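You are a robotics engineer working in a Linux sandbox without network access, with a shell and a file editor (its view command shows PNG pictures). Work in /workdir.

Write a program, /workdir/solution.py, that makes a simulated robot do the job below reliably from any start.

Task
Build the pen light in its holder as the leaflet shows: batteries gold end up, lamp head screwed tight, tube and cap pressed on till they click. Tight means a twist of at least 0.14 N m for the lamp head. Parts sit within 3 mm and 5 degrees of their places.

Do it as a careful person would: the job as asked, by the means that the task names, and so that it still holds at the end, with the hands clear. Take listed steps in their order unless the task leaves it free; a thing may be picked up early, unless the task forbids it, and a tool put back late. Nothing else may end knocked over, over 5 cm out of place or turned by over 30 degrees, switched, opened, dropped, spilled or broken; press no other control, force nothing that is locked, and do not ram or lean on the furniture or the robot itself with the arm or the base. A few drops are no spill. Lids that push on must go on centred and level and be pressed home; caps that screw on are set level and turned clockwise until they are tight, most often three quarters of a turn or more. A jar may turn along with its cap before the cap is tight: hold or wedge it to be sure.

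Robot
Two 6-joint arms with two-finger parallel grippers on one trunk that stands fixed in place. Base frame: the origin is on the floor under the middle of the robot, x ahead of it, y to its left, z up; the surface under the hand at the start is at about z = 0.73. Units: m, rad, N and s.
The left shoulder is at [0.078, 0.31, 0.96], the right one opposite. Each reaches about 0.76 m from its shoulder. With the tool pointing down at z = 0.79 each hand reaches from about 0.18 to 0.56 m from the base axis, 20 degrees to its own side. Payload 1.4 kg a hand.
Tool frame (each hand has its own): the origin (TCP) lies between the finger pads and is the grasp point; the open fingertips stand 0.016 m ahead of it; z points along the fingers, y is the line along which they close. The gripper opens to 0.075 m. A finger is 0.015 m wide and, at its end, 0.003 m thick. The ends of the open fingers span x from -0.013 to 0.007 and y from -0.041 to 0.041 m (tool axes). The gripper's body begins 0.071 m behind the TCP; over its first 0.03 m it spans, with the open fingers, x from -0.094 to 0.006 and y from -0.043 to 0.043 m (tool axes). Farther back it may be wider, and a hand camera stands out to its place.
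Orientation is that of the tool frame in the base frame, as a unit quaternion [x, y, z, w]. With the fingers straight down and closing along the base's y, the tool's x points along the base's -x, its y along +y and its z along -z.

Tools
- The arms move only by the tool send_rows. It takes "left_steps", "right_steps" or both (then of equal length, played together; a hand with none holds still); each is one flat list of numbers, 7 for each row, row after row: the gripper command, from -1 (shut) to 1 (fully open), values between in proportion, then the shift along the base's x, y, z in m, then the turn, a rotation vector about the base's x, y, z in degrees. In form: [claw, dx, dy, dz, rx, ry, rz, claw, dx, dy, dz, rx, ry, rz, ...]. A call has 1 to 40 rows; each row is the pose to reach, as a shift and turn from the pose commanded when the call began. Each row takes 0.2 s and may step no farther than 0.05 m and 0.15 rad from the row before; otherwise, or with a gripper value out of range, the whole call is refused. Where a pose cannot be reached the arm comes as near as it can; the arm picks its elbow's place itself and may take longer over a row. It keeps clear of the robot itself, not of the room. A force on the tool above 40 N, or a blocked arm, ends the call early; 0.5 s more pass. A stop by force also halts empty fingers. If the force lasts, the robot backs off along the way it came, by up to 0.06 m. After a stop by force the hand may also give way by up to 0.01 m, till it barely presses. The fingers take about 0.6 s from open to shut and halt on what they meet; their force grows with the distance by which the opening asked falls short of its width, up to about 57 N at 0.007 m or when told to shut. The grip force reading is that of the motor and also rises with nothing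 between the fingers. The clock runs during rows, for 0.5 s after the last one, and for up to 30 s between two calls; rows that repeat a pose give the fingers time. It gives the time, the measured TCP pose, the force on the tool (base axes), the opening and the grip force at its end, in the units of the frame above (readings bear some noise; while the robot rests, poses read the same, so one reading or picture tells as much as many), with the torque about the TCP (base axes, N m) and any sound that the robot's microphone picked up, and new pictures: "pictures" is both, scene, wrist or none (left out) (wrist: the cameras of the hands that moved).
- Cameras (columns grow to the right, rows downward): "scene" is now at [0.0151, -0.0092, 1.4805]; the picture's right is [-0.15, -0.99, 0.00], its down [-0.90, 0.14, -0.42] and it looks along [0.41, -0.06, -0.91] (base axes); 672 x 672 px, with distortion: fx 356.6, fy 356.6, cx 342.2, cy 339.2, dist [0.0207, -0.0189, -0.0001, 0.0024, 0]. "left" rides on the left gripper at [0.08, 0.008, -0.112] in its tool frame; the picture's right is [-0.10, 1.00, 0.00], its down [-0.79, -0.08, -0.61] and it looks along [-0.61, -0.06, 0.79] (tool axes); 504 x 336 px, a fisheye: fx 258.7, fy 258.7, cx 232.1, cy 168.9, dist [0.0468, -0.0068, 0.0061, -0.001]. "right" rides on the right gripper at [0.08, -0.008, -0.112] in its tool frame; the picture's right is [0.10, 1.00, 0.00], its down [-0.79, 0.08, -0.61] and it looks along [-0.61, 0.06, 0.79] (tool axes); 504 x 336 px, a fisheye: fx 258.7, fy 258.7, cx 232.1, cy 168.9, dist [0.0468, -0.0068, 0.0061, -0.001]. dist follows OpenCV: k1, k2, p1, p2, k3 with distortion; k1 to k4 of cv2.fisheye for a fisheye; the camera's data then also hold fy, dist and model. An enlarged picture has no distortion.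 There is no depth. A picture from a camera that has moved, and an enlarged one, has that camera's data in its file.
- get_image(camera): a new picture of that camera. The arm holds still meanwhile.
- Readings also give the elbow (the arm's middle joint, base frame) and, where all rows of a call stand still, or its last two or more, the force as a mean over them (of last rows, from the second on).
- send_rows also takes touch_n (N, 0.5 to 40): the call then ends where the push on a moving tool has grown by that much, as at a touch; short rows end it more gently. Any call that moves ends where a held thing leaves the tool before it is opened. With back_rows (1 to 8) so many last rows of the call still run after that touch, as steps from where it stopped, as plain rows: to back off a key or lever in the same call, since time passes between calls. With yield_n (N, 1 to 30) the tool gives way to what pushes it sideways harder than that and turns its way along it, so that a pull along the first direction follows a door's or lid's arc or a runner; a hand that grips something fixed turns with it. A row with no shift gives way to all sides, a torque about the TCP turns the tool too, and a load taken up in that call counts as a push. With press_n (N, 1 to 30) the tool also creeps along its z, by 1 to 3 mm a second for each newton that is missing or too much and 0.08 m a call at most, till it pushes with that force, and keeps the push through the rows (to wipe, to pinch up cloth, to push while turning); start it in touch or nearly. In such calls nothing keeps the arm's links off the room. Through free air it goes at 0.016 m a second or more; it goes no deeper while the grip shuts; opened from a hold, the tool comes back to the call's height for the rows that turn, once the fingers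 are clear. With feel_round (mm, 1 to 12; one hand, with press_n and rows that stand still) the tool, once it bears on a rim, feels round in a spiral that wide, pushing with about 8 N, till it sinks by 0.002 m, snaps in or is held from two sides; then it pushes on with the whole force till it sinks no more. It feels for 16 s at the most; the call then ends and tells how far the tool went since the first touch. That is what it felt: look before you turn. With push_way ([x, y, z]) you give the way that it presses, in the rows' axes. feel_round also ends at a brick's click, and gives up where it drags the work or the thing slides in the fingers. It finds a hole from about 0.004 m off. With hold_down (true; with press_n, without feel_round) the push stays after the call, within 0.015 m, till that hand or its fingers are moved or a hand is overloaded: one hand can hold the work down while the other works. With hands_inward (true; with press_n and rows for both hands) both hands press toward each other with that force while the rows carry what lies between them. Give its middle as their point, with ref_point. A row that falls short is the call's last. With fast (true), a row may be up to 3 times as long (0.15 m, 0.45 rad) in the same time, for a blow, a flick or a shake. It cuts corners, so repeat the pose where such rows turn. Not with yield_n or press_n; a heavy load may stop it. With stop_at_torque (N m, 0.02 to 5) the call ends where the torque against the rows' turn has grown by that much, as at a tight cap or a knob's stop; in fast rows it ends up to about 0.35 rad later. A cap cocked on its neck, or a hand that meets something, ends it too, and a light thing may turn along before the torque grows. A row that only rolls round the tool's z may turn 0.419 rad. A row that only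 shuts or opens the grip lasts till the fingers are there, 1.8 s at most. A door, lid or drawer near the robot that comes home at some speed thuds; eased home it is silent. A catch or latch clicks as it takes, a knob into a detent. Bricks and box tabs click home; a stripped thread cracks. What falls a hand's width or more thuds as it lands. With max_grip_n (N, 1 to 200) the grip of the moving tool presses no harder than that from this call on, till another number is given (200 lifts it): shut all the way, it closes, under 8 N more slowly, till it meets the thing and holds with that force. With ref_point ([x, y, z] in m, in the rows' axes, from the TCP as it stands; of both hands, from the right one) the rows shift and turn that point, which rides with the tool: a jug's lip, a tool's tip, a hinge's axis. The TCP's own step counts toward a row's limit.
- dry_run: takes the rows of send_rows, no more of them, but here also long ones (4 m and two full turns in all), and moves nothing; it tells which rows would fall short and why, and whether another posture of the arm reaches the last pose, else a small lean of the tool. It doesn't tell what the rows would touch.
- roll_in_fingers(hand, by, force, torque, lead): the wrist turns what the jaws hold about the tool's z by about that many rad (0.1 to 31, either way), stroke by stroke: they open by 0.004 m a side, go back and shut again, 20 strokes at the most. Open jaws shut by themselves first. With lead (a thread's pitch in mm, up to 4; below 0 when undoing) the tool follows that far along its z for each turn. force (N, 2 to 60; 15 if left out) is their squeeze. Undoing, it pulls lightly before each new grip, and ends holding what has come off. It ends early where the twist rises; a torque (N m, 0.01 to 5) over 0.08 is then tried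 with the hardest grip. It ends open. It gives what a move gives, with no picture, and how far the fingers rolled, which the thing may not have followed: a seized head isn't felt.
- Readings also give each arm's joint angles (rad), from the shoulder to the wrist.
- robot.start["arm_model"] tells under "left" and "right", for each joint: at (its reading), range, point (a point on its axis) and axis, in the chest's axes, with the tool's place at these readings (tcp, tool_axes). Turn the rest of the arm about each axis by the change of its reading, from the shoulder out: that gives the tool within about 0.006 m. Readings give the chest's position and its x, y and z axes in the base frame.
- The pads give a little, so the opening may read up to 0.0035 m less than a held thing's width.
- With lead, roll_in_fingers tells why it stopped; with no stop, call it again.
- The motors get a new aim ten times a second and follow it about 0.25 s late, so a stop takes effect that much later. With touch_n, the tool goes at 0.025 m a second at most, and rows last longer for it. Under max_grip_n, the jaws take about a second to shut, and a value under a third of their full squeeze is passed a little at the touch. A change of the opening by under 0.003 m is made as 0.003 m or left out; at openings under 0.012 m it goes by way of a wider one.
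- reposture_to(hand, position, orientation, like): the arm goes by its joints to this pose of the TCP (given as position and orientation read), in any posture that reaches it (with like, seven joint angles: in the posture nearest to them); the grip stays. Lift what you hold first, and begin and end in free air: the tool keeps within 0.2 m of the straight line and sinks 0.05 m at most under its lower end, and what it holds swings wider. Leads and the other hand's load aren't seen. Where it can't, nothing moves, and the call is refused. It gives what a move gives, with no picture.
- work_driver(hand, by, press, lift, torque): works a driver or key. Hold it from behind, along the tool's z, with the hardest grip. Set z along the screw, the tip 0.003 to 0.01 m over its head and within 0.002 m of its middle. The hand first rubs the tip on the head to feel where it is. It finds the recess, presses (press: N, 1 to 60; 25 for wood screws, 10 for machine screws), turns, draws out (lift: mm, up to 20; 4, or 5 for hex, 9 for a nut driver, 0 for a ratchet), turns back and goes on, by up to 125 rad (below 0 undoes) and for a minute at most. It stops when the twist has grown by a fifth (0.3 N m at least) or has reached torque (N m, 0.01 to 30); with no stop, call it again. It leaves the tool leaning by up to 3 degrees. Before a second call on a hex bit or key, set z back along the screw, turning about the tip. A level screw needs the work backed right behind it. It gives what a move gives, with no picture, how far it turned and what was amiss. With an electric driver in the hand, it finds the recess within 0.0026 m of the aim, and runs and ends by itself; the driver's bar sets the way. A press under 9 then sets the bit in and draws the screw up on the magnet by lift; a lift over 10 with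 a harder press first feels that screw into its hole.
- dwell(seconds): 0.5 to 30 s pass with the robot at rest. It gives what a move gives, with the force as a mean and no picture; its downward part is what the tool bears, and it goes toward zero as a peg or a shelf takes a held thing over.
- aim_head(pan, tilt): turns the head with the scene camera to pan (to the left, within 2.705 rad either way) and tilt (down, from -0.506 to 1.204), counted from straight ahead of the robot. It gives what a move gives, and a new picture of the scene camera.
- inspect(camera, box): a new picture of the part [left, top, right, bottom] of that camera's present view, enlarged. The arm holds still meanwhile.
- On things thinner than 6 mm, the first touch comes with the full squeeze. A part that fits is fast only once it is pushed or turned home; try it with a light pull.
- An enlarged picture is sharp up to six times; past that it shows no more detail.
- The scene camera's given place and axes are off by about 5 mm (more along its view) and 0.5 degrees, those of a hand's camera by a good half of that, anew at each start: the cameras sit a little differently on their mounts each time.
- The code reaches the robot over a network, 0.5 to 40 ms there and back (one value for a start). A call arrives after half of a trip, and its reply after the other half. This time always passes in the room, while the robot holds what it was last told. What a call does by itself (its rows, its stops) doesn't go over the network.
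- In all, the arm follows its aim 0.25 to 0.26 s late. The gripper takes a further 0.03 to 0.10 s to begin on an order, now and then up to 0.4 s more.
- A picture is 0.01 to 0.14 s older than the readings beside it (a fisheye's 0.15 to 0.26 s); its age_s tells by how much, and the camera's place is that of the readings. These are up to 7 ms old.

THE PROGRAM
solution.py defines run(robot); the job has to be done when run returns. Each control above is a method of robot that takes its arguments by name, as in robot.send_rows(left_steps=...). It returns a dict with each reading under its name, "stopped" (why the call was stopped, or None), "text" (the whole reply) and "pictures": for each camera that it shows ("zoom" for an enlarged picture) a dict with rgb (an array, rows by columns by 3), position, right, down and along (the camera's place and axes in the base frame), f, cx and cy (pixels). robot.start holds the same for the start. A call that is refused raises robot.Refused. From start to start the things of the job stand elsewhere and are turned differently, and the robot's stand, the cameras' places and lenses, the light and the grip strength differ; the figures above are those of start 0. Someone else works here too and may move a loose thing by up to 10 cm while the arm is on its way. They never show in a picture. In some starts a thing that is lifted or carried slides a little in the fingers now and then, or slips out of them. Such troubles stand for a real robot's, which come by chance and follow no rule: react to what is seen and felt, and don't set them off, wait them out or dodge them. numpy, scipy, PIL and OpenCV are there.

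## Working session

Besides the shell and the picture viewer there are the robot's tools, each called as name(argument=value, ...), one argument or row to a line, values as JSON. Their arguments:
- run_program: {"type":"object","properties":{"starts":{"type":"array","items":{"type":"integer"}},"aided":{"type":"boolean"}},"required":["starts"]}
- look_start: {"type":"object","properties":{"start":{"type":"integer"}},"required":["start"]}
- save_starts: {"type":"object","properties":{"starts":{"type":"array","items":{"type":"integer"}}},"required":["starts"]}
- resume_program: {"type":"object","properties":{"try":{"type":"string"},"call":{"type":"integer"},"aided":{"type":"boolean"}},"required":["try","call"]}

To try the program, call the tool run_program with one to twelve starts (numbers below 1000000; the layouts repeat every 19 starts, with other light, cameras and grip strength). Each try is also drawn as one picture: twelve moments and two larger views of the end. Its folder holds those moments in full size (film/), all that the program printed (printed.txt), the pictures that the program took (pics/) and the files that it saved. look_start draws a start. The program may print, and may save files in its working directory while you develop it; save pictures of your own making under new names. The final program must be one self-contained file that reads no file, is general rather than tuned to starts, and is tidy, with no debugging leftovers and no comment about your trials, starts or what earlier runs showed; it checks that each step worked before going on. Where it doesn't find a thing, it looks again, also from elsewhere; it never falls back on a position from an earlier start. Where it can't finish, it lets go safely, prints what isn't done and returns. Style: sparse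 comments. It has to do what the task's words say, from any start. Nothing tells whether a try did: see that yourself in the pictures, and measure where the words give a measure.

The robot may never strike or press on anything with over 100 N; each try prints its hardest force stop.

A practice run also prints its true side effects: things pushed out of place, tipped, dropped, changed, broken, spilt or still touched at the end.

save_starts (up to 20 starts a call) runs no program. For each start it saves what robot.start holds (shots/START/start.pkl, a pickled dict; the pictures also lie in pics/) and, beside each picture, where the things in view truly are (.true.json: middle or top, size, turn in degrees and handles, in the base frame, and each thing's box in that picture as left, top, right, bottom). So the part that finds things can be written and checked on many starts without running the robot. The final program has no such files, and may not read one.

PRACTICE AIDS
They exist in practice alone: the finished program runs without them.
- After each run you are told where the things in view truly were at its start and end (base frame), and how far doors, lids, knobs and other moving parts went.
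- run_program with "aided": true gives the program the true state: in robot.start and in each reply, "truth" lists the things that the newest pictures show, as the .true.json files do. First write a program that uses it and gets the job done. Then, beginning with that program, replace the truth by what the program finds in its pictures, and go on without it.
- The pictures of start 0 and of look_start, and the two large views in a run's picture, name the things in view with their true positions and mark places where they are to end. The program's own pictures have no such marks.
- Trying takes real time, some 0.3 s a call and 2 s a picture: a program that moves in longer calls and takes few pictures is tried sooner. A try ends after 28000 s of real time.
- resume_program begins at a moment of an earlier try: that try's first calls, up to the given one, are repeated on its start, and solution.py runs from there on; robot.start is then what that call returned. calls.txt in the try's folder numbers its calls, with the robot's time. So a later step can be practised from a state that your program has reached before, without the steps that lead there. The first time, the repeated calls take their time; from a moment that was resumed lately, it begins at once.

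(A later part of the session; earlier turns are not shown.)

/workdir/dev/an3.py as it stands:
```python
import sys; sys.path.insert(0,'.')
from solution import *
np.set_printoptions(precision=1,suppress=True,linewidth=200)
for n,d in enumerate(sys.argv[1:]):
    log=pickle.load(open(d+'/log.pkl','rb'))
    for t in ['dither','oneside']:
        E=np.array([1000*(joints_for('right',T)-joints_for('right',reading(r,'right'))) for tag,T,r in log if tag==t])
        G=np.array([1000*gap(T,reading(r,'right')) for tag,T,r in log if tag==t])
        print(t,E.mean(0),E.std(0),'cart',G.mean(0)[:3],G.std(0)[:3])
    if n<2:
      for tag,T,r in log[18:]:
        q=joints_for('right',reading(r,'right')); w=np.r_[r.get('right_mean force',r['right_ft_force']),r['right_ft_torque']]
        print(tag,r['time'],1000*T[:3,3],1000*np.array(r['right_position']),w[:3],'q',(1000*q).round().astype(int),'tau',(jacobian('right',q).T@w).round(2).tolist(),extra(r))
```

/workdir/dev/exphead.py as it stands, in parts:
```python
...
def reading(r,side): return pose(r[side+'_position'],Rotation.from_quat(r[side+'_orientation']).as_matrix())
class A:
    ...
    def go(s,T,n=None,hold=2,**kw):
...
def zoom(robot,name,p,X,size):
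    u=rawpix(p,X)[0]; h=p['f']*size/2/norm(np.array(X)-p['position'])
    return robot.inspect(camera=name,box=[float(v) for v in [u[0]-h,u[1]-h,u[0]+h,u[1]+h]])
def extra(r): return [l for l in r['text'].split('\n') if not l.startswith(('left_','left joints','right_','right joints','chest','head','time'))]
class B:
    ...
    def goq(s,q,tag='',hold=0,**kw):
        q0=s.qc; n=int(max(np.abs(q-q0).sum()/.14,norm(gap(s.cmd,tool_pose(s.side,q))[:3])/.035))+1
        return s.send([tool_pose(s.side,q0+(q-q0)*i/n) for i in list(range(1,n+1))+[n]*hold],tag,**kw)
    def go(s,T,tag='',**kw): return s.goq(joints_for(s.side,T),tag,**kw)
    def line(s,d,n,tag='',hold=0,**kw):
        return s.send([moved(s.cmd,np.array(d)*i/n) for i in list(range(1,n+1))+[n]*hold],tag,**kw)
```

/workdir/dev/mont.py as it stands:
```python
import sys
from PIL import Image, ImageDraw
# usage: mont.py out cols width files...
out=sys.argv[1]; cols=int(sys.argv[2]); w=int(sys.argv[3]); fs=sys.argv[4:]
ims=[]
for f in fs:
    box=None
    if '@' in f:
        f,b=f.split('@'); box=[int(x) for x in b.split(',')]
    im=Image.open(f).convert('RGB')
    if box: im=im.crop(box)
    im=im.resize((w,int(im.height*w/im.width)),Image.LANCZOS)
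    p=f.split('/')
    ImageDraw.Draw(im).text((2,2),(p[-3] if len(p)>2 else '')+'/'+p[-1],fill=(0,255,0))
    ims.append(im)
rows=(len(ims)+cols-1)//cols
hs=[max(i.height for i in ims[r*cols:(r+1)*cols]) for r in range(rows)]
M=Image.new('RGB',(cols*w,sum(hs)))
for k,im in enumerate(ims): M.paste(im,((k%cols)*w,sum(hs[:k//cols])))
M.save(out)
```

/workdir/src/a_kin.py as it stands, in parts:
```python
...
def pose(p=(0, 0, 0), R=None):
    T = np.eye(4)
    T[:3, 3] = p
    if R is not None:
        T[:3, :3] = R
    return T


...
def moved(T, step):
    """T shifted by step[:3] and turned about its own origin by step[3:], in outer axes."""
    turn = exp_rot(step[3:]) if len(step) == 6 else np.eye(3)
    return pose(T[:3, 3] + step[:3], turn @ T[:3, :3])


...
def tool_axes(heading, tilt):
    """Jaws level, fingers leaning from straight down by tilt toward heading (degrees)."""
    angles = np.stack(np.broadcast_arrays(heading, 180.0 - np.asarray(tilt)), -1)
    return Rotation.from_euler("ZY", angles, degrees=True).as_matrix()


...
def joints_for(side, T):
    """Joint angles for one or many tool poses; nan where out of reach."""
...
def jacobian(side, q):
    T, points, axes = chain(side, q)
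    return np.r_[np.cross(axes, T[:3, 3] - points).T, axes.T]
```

```bash
cd /workdir; python3 dev/an3.py $(ls -d runs/* | tail -2)
```

```text
dither [-2.  -9.4  1.2 -5.5  6.9 -1.9] [3.  8.1 2.1 4.1 3.1 3.2] cart [-1.  -0.3 -5.2] [0.9 1.4 3.9]
oneside [  9.1  24.2 -23.6  19.1 -15.4  14.9] [1.4 2.9 5.3 3.5 1.8 2.5] cart [-0.4 -2.9  6.4] [0.7 0.6 0.6]
above 54.7 [ 330. -500.  770.] [ 332.1 -504.2  777.4] [-0.4 -0.7  1.7] q [-691  338 2400 -109  174 -299] tau [-0.17, -0.54, -0.42, -0.14, -0.05, -0.09] []
touch 59.2 [ 330. -500.  720.] [ 332.8 -504.8  743.4] [-3.3  1.5  6.3] q [-692  472 2416 -259  177 -300] tau [-0.28, -1.26, 0.32, 0.29, -0.06, 0.02] ["stopped in row 20 (right hand): the force on the tool changed by as much as was asked; the commanded pose now lies on the row's line, as far along as the tool got"]
still 60.6 [ 330. -500.  720.] [ 332.8 -504.8  743.4] [-2.2  1.4  5.8] q [-692  472 2416 -259  177 -300] tau [-0.05, -1.31, 0.0, 0.1, 0.01, -0.02] []
push 62.3 [ 330. -500.  714.] [ 332.5 -505.   743.2] [-3.1  2.3  7.3] q [-693  472 2415 -257  177 -300] tau [0.03, -1.55, 0.24, 0.26, 0.11, -0.01] []
push 64.0 [ 330. -500.  708.] [ 332.7 -505.1  742.8] [-5.9  2.7 13.4] q [-693  474 2414 -258  177 -300] tau [-0.46, -2.87, 0.21, 0.43, -0.05, 0.01] []
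push 65.8 [ 330. -500.  702.] [ 333.  -505.   742.4] [-9.4  4.7 23.3] q [-692  476 2414 -260  176 -300] tau [-0.59, -5.13, 0.11, 0.6, 0.02, 0.02] []
push 67.5 [ 330. -500.  696.] [ 332.8 -504.9  741.9] [-12.7   7.3  32.5] q [-692  478 2415 -262  176 -300] tau [-0.6, -7.14, 0.18, 0.83, 0.15, 0.12] []
push 68.7 [ 330. -500.  690.] [ 333.2 -506.4  742.5] [-13.6   7.9  37.1] q [-696  477 2417 -272  179 -296] tau [-0.65, -8.48, -0.36, 0.58, 0.22, 0.12] ['stops so far: 1, the hardest at 54 N', 'stopped in row 4 (right hand): the force on the tool passed its limit at 54 N (the readings are from after the stop); the commanded pose is now the measured one']
back 72.0 [ 330. -500.  740.] [ 325.2 -499.2  778.5] [-0.3  0.5 -2. ] q [-694  322 2402  -63  176 -292] tau [0.06, 0.69, 0.65, 0.24, -0.03, 0.0] ['stops so far: 1, the hardest at 54 N']
near 74.2 [ 330. -500.  722.] [ 330.  -503.2  774.7] [-0.8  0.7  1.3] q [-695  345 2403 -109  178 -295] tau [0.01, -0.21, 0.17, 0.15, 0.01, 0.01] ['stops so far: 1, the hardest at 54 N']
press 77.7 [ 330. -500.  722.] [ 333.9 -507.2  743. ] [-3.6  1.6  9.6] q [-696  478 2406 -255  177 -295] tau [-0.33, -2.24, -0.19, 0.12, -0.01, 0.03] ['stops so far: 1, the hardest at 54 N']
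still 79.0 [ 330. -500.  722.] [ 333.9 -507.2  743.1] [-4.8  2.  13. ] q [-696  478 2406 -255  177 -295] tau [-0.44, -3.09, -0.34, 0.12, -0.05, 0.0] ['stops so far: 1, the hardest at 54 N']
back 81.6 [ 330. -500.  752.] [ 329.6 -503.   759.5] [ 0.5 -0.9 -1.9] q [-695  404 2405 -161  177 -294] tau [-0.14, 0.39, -0.05, -0.11, -0.13, -0.06] ['stops so far: 1, the hardest at 54 N']
dither [-1.1 -6.4 -2.4 -0.8  5.5 -2.4] [1.7 7.8 4.2 4.9 2.6 1. ] cart [-0.9 -0.4 -4.4] [0.8 1.  3.7]
oneside [  8.2  24.5 -25.1  21.7 -14.3  10.4] [2.  2.5 3.7 4.3 2.3 2.4] cart [-0.5 -2.5  6.2] [0.4 0.7 1. ]
above 54.8 [ 330. -500.  770.] [ 333.1 -504.4  777.9] [-0.6 -0.9  1.6] q [-690  338 2398 -108  175 -300] tau [-0.29, -0.49, -0.39, -0.12, -0.12, -0.11] []
touch 59.1 [ 330. -500.  720.] [ 332.4 -504.1  744.8] [-2.1  1.   5.6] q [-690  464 2418 -253  173 -298] tau [-0.22, -1.34, -0.14, 0.03, -0.01, 0.07] ["stopped in row 19 (right hand): the force on the tool changed by as much as was asked; the commanded pose now lies on the row's line, as far along as the tool got"]
still 60.5 [ 330. -500.  720.] [ 332.4 -504.1  744.9] [-1.8  1.2  5.5] q [-690  464 2418 -252  173 -298] tau [-0.07, -1.32, -0.15, 0.02, 0.04, 0.05] []
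push 62.2 [ 330. -500.  714.] [ 332.3 -504.   744.7] [-2.4  1.6  6.6] q [-690  464 2419 -254  173 -298] tau [-0.05, -1.48, -0.01, 0.15, 0.04, 0.02] []
push 64.0 [ 330. -500.  708.] [ 332.5 -503.8  744.3] [-4.8  2.5 12.1] q [-690  466 2418 -254  176 -300] tau [-0.23, -2.65, 0.03, 0.31, 0.08, 0.0] []
push 65.7 [ 330. -500.  702.] [ 332.1 -504.   743.9] [-8.7  4.2 21.8] q [-691  467 2422 -261  175 -298] tau [-0.54, -4.84, -0.03, 0.49, 0.03, -0.0] []
push 67.5 [ 330. -500.  696.] [ 332.3 -503.9  743.5] [-12.5   6.6  30.9] q [-690  469 2421 -262  175 -300] tau [-0.65, -6.69, 0.27, 0.87, 0.12, 0.05] []
push 68.7 [ 330. -500.  690.] [ 332.9 -504.5  743.6] [-14.5   8.8  35.7] q [-698  471 2420 -265  189 -297] tau [-0.57, -7.69, 0.52, 1.04, 0.33, 0.2] ['stops so far: 1, the hardest at 54 N', 'stopped in row 4 (right hand): the force on the tool passed its limit at 54 N (the readings are from after the stop); the commanded pose is now the measured one']
back 72.0 [ 330. -500.  740.] [ 325.6 -497.7  779.6] [-0.3  0.  -2.1] q [-696  319 2399  -52  189 -295] tau [-0.05, 0.65, 0.54, 0.16, -0.04, -0.0] ['stops so far: 1, the hardest at 54 N']
near 74.2 [ 330. -500.  722.] [ 330.7 -502.4  775.7] [-0.9  0.6  1.5] q [-698  343 2400 -103  190 -295] tau [-0.0, -0.23, 0.18, 0.19, 0.05, 0.02] ['stops so far: 1, the hardest at 54 N']
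press 77.7 [ 330. -500.  722.] [ 334.  -505.8  744.2] [-3.6  1.6  9.7] q [-698  473 2406 -247  188 -296] tau [-0.35, -2.27, -0.21, 0.13, -0.02, 0.06] ['stops so far: 1, the hardest at 54 N']
still 79.0 [ 330. -500.  722.] [ 333.9 -505.8  744.2] [-4.3  2.6 12.7] q [-698  473 2406 -247  188 -297] tau [-0.2, -2.98, -0.29, 0.15, 0.08, 0.05] ['stops so far: 1, the hardest at 54 N']
back 81.6 [ 330. -500.  752.] [ 328.6 -500.9  760.3] [ 0.5 -0.6 -1.7] q [-698  399 2405 -147  191 -297] tau [-0.05, 0.32, -0.04, -0.11, -0.01, -0.03] ['stops so far: 1, the hardest at 54 N']
```

```bash
cd /workdir; cat > dev/exp4.py <<'EOF'
K=np.array([80,80,80,10,10,10.])
def run(robot):
    R=B(robot,'right'); L=B(robot,'left')
    sc=robot.aim_head(pan=0,tilt=0.95)['pictures']['scene']
    L.go(pose([.32,.2,.97],tool_axes(0,0)))
    R.go(pose([.35,-.12,1.02],tool_axes(90,55)))
    p=robot.get_image(camera='right')['pictures']['right']
    zoom(robot,'right',p,[.34,.2,1.06],.3)
    zoom(robot,'right',p,[.35,.2,1.01],.15)
    L.go(pose([.32,.2,.97],tool_axes(90,0)))
    zoom(robot,'right',p,[.32,.2,1.04],.22)
    L.go(pose([.27,.46,.97],tool_axes(0,0)))
    for c in [1,0,-.7,-1]:
        R.claw=c; R.go(pose([.33,-.3,.95],tool_axes(0,-5)),hold=3); robot.inspect(camera='right',box=[100,70,370,336])
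    R.claw=.4
    def look(A,p,h,t,X):
        T=pose(p,tool_axes(h,t)); A.go(moved(T,np.array([-.02,0,.95-p[2]]))); A.go(T)
        robot.inspect(camera=A.side,box=[142,30,322,210]); zoom(robot,'scene',sc,X,.12)
        A.go(moved(T,np.array([-.02,0,.95-p[2]])))
    zoom(robot,'scene',sc,[.535,-.15,.78],.14)
    look(R,[.535,-.15,.85],70,40,[.535,-.15,.81])
    look(R,[.51,-.16,.87],20,5,[.535,-.15,.81])
    look(R,[.66,-.227,.77],10,45,[.674,-.224,.74])
    look(R,[.33,-.195,.86],70,45,[.33,-.195,.81])
    R.claw=-1
    R.go(pose([.38,-.62,.92],tool_axes(-45,45)))
    R.go(pose([.38,-.62,.77],tool_axes(-45,45)),'above')
    R.line([0,0,-.045],8,'down')
    q=R.q; J=jacobian('right',q)
    for F in [3,6,10,15,20,25,30,0]:
        r=R.goq(q+J.T@np.array([0,0,-F,0,0,0])/K,'F%d'%F,hold=3)
        if F in (3,20): zoom(robot,'scene',sc,[.36,-.6,.8],.3)
        if r['stopped']: break
    R.line([0,0,.05],6,'back',hold=4)
    pickle.dump(R.log,open('log.pkl','wb'))
    np.set_printoptions(precision=1,suppress=True,linewidth=200)
    for tag,T,r in R.log:
        if not tag: continue
        q=joints_for('right',reading(r,'right')); w=np.r_[r['right_ft_force'],r['right_ft_torque']]
        print(tag,1000*T[:3,3],1000*np.array(r['right_position']),w[:3],'dq',(1000*(joints_for('right',T)-q)).round().astype(int),'tau',(jacobian('right',q).T@w).round(2).tolist(),extra(r))
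EOF
cat src/a_kin.py dev/exphead.py dev/exp4.py > solution.py; python3 dev/mock.py 0 | tail -3
```

```text
Traceback (most recent call last):
  File "/workdir/dev/mock.py", line 23, in <module>
    os.chdir('/tmp'); S['run'](M(int(sys.argv[1]))); print('mock ok')
                      ~~~~~~~~^^^^^^^^^^^^^^^^^^^^^
  File "/workdir/solution.py", line 180, in run
    look(R,[.51,-.16,.87],20,5,[.535,-.15,.81])
    ~~~~^^^^^^^^^^^^^^^^^^^^^^^^^^^^^^^^^^^^^^^
  File "/workdir/solution.py", line 175, in look
    T=pose(p,tool_axes(h,t)); A.go(moved(T,np.array([-.02,0,.95-p[2]]))); A.go(T)
                              ~~~~^^^^^^^^^^^^^^^^^^^^^^^^^^^^^^^^^^^^^^
  File "/workdir/solution.py", line 156, in go
    def go(s,T,tag='',**kw): return s.goq(joints_for(s.side,T),tag,**kw)
                                    ~~~~~^^^^^^^^^^^^^^^^^^^^^^^^^^^^^^^
  File "/workdir/solution.py", line 155, in goq
    return s.send([tool_pose(s.side,q0+(q-q0)*i/n) for i in list(range(1,n+1))+[n]*hold],tag,**kw)
           ~~~~~~^^^^^^^^^^^^^^^^^^^^^^^^^^^^^^^^^^^^^^^^^^^^^^^^^^^^^^^^^^^^^^^^^^^^^^^^^^^^^^^^^
  File "/workdir/solution.py", line 150, in send
    s.r=r=s.robot.send_rows(**{s.side+'_steps':[float(x) for x in rows]},**kw); s.cmd=Ts[-1]
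          ~~~~~~~~~~~~~~~~~^^^^^^^^^^^^^^^^^^^^^^^^^^^^^^^^^^^^^^^^^^^^^^^^^^^
  File "/workdir/dev/mock.py", line 19, in send_rows
    assert (q>S['Q_LOW']).all() and (q<S['Q_HIGH']).all(),q
           ^^^^^^^^^^^^^^^^^^^^^^^^^^^^^^^^^^^^^^^^^^^^^^
AssertionError: [ 0.31184215  0.94676799  0.54592844  1.54946342  0.0252234  -0.06591806]
```

```bash
cd /workdir; sed -i 's/\[.51,-.16,.87\],20,5/[.50,-.16,.87],20,12/' dev/exp4.py; cat src/a_kin.py dev/exphead.py dev/exp4.py > solution.py; python3 dev/mock.py 0 2>&1| tail -1
```

```text
mock ok
```

run_program(
  starts=[0],
)

```text
start 0: the program crashed; ended at 73 s after 43 calls; force stops 1, the hardest at 40 N; side effects: none; picture: runs/011_start0/film.png
truly, at the start (base frame, m): slim battery middle [0.447, 0.026, 0.757], turned -97.0 degrees; slim battery middle [0.443, -0.014, 0.757], turned -97.0 degrees; slim battery middle [0.438, -0.054, 0.757], turned -97.0 degrees; pink liner middle [0.33, -0.195, 0.78], turned -147.0 degrees; lamp head middle [0.513, 0.167, 0.748], turned -172.0 degrees; clear tube middle [0.607, 0.007, 0.747], turned 142.0 degrees; end cap middle [0.674, -0.224, 0.739], turned -150.0 degrees; battery block middle [0.443, -0.014, 0.739], turned -97.0 degrees; pen light grip middle [0.535, -0.15, 0.777], turned -90.0 degrees; blue liner middle [0.49, -0.38, 0.79], turned -90.0 degrees; small parcel middle [0.555, 0.32, 0.76], turned -6.0 degrees; peg block middle [0.535, -0.38, 0.744], turned -90.0 degrees
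truly, at the end (base frame, m): slim battery middle [0.447, 0.026, 0.757], turned -97.0 degrees; slim battery middle [0.443, -0.014, 0.757], turned -97.0 degrees; slim battery middle [0.438, -0.054, 0.757], turned -97.0 degrees; pink liner middle [0.33, -0.195, 0.78], turned -147.0 degrees; lamp head middle [0.513, 0.167, 0.748], turned -172.0 degrees; clear tube middle [0.607, 0.007, 0.747], turned 142.0 degrees; end cap middle [0.674, -0.224, 0.739], turned -150.0 degrees; small parcel middle [0.575, -0.63, 0.76], turned 7.0 degrees; blue liner middle [0.49, -0.38, 0.79], turned -90.0 degrees; peg block middle [0.535, -0.38, 0.744], turned -90.0 degrees; small parcel middle [0.555, 0.32, 0.76], turned -6.0 degrees; small parcel middle [0.785, -0.6, 0.76], turned -96.0 degrees
Traceback (most recent call last):
  File "solution.py", line 190, in run
    if F in (3,20): zoom(robot,'scene',sc,[.36,-.6,.8],.3)
                    ~~~~^^^^^^^^^^^^^^^^^^^^^^^^^^^^^^^^^^
  File "solution.py", line 137, in zoom
    return robot.inspect(camera=name,box=[float(v) for v in [u[0]-h,u[1]-h,u[0]+h,u[1]+h]])
           ~~~~~~~~~~~~~^^^^^^^^^^^^^^^^^^^^^^^^^^^^^^^^^^^^^^^^^^^^^^^^^^^^^^^^^^^^^^^^^^^
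Refused: 683.4112053499617 is not a number from 0 to 672
```

```bash
cd /workdir; P=$(ls -d runs/*|tail -1)/pics; Z=($P/*zoom.png); echo ${Z[@]}; python3 dev/mont.py tmp/a.png 3 504 ${Z[@]:0:6};  python3 dev/mont.py tmp/b.png 3 504 ${Z[@]:7:9}
```

```text
runs/011_start0/pics/006_zoom.png runs/011_start0/pics/007_zoom.png runs/011_start0/pics/009_zoom.png runs/011_start0/pics/014_zoom.png runs/011_start0/pics/016_zoom.png runs/011_start0/pics/018_zoom.png runs/011_start0/pics/020_zoom.png runs/011_start0/pics/021_zoom.png runs/011_start0/pics/025_zoom.png runs/011_start0/pics/026_zoom.png runs/011_start0/pics/031_zoom.png runs/011_start0/pics/032_zoom.png runs/011_start0/pics/037_zoom.png runs/011_start0/pics/038_zoom.png runs/011_start0/pics/043_zoom.png runs/011_start0/pics/044_zoom.png
```

View /workdir/tmp/a.png

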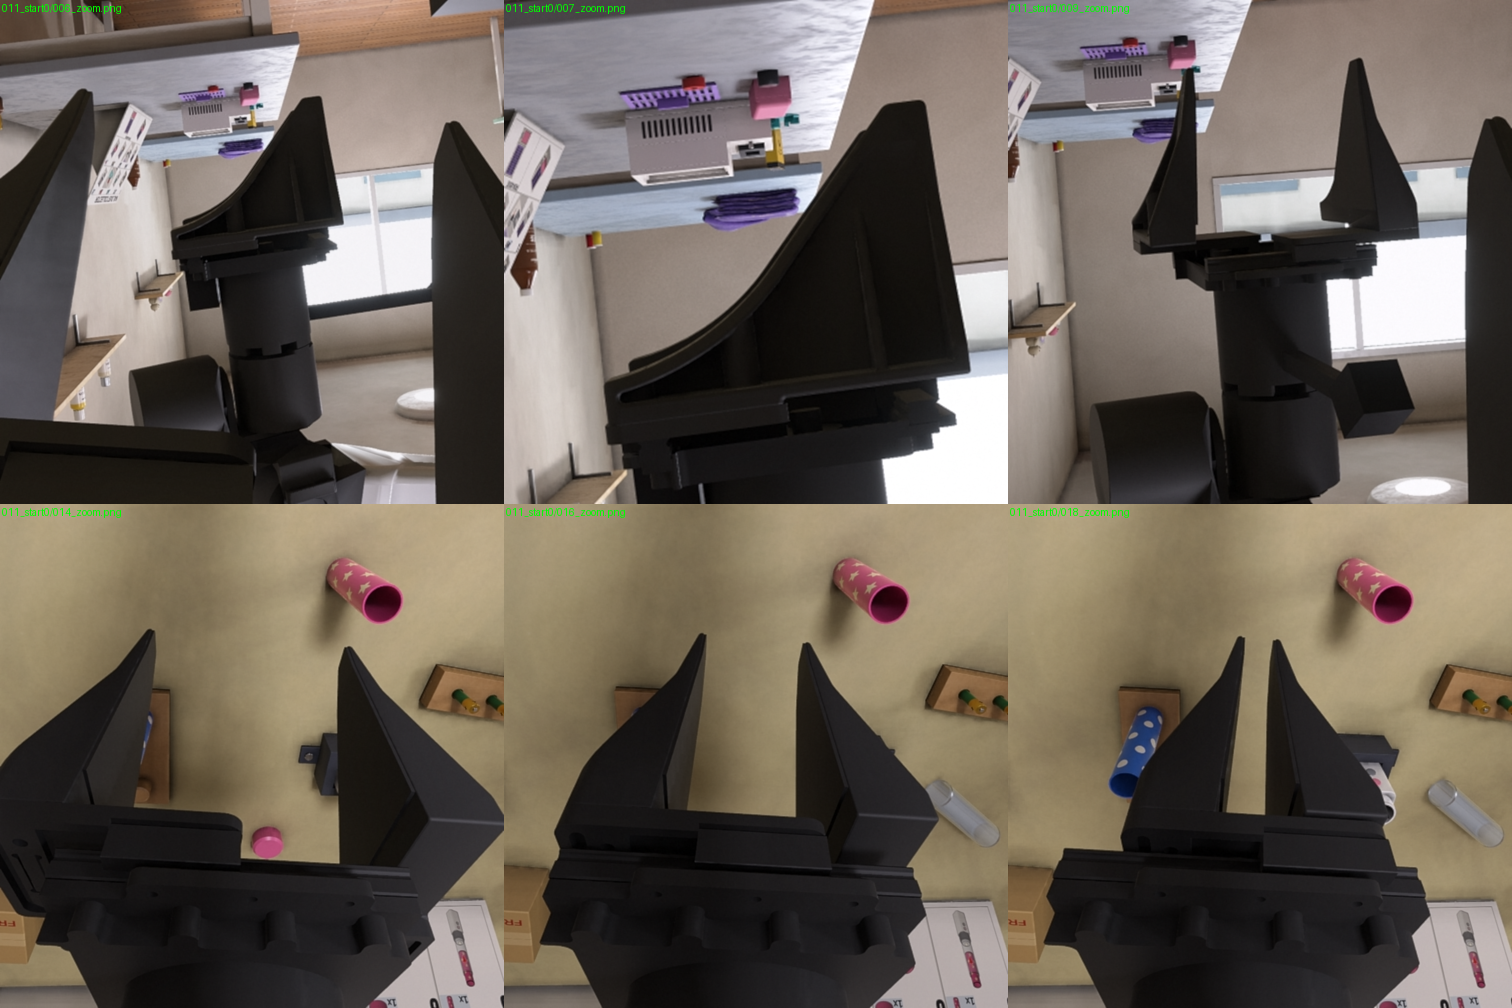

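View /workdir/tmp/b.png

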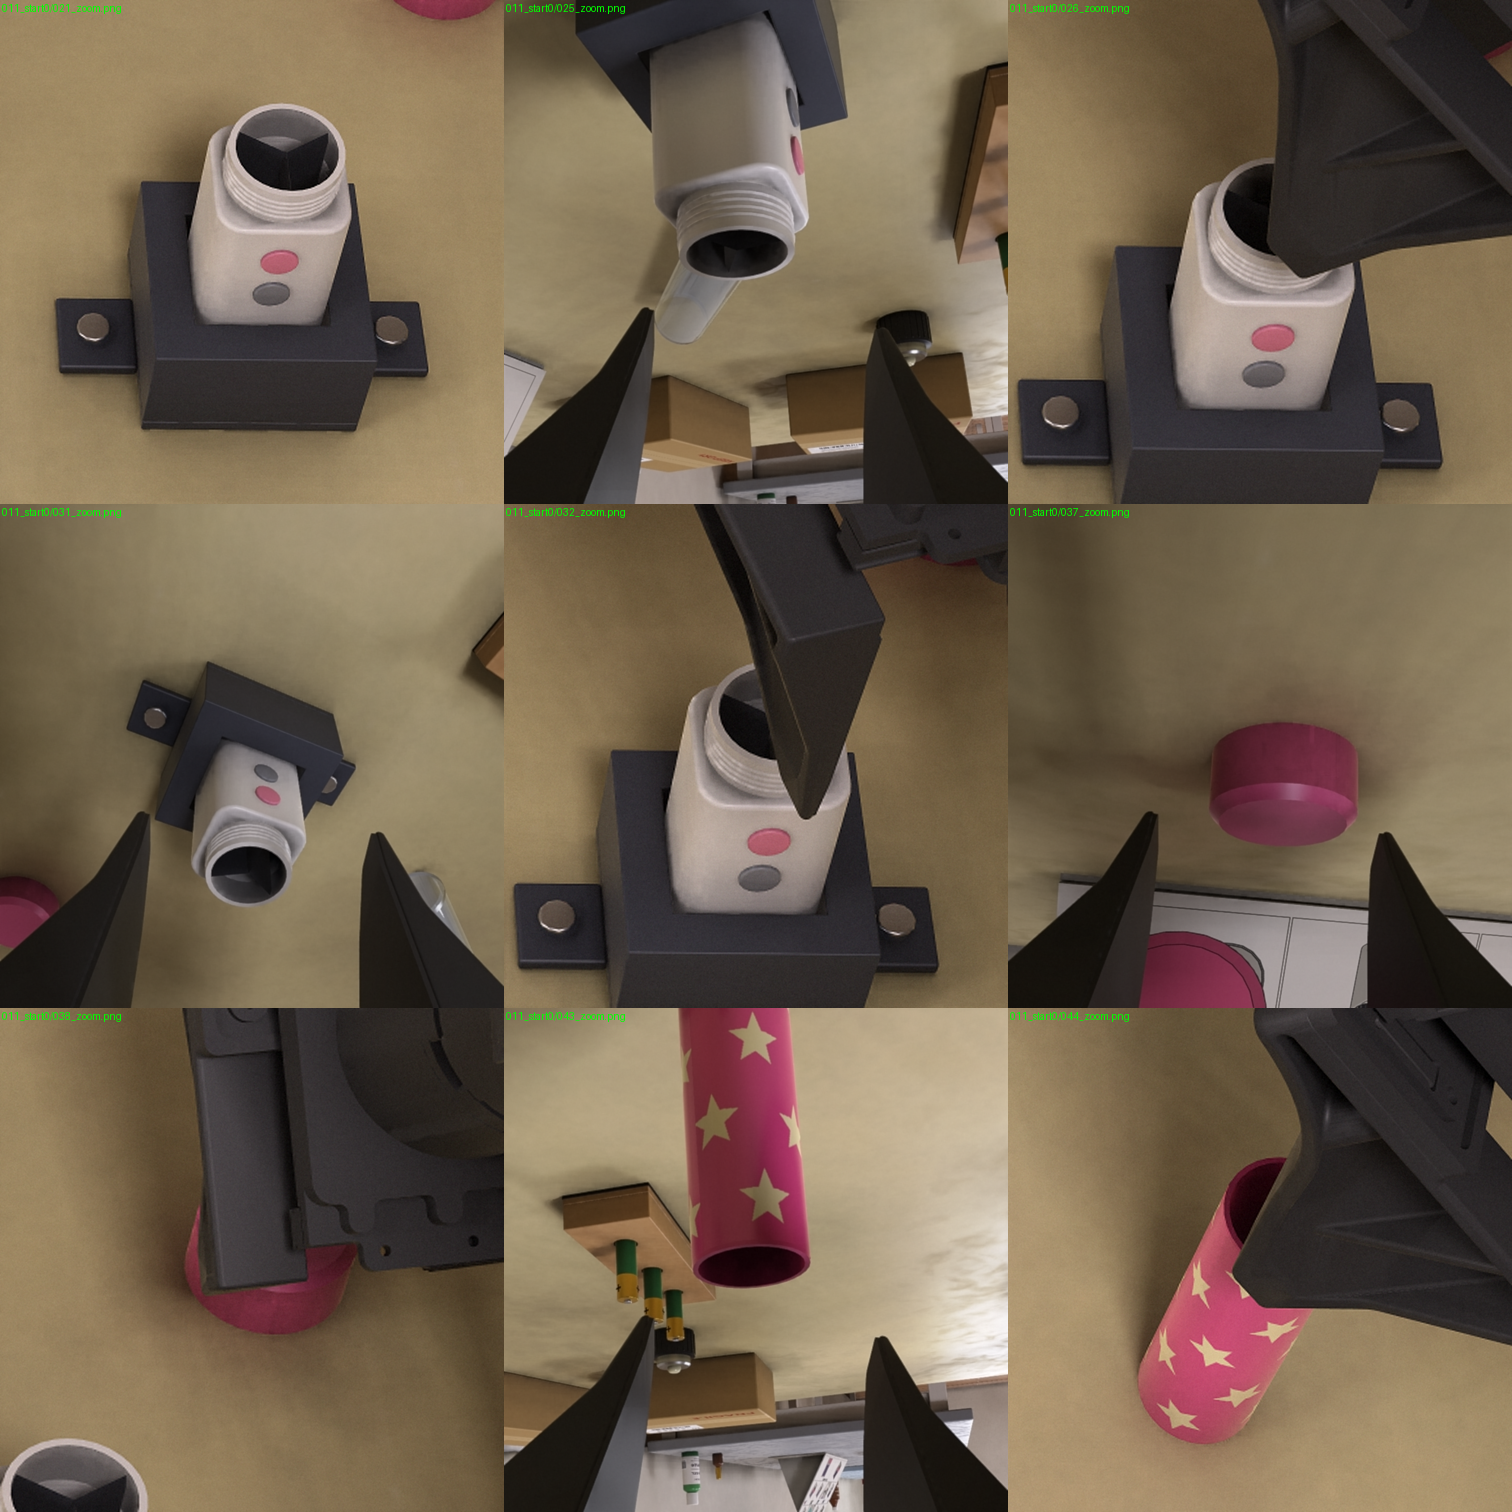

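```bash
cd /workdir; python3 - <<'EOF'
from PIL import Image
def c(f,box,s,rot=False):
    im=Image.open(f).convert('RGB').crop(box); im=im.resize((im.width*s,im.height*s),Image.BICUBIC)
    return im
M=Image.new('RGB',(1800,1200))
M.paste(c('runs/007_start0/pics/038_zoom.png',(140,60,340,270),3),(0,0))
M.paste(c('runs/007_start0/pics/044_zoom.png',(55,120,205,270),4),(600,0))
M.paste(c('runs/007_start0/pics/032_zoom.png',(190,170,340,320),4),(1200,0))
M.paste(c('runs/011_start0/pics/021_zoom.png',(275,125,475,325),3),(0,630))
M.paste(c('runs/011_start0/pics/025_zoom.png',(160,140,310,290),4),(600,600))
M.paste(c('runs/007_start0/pics/045_zoom.png',(472,360,672,560),3),(1200,600))
M.save('tmp/a.png')
EOF
```

```text
(no output)
```

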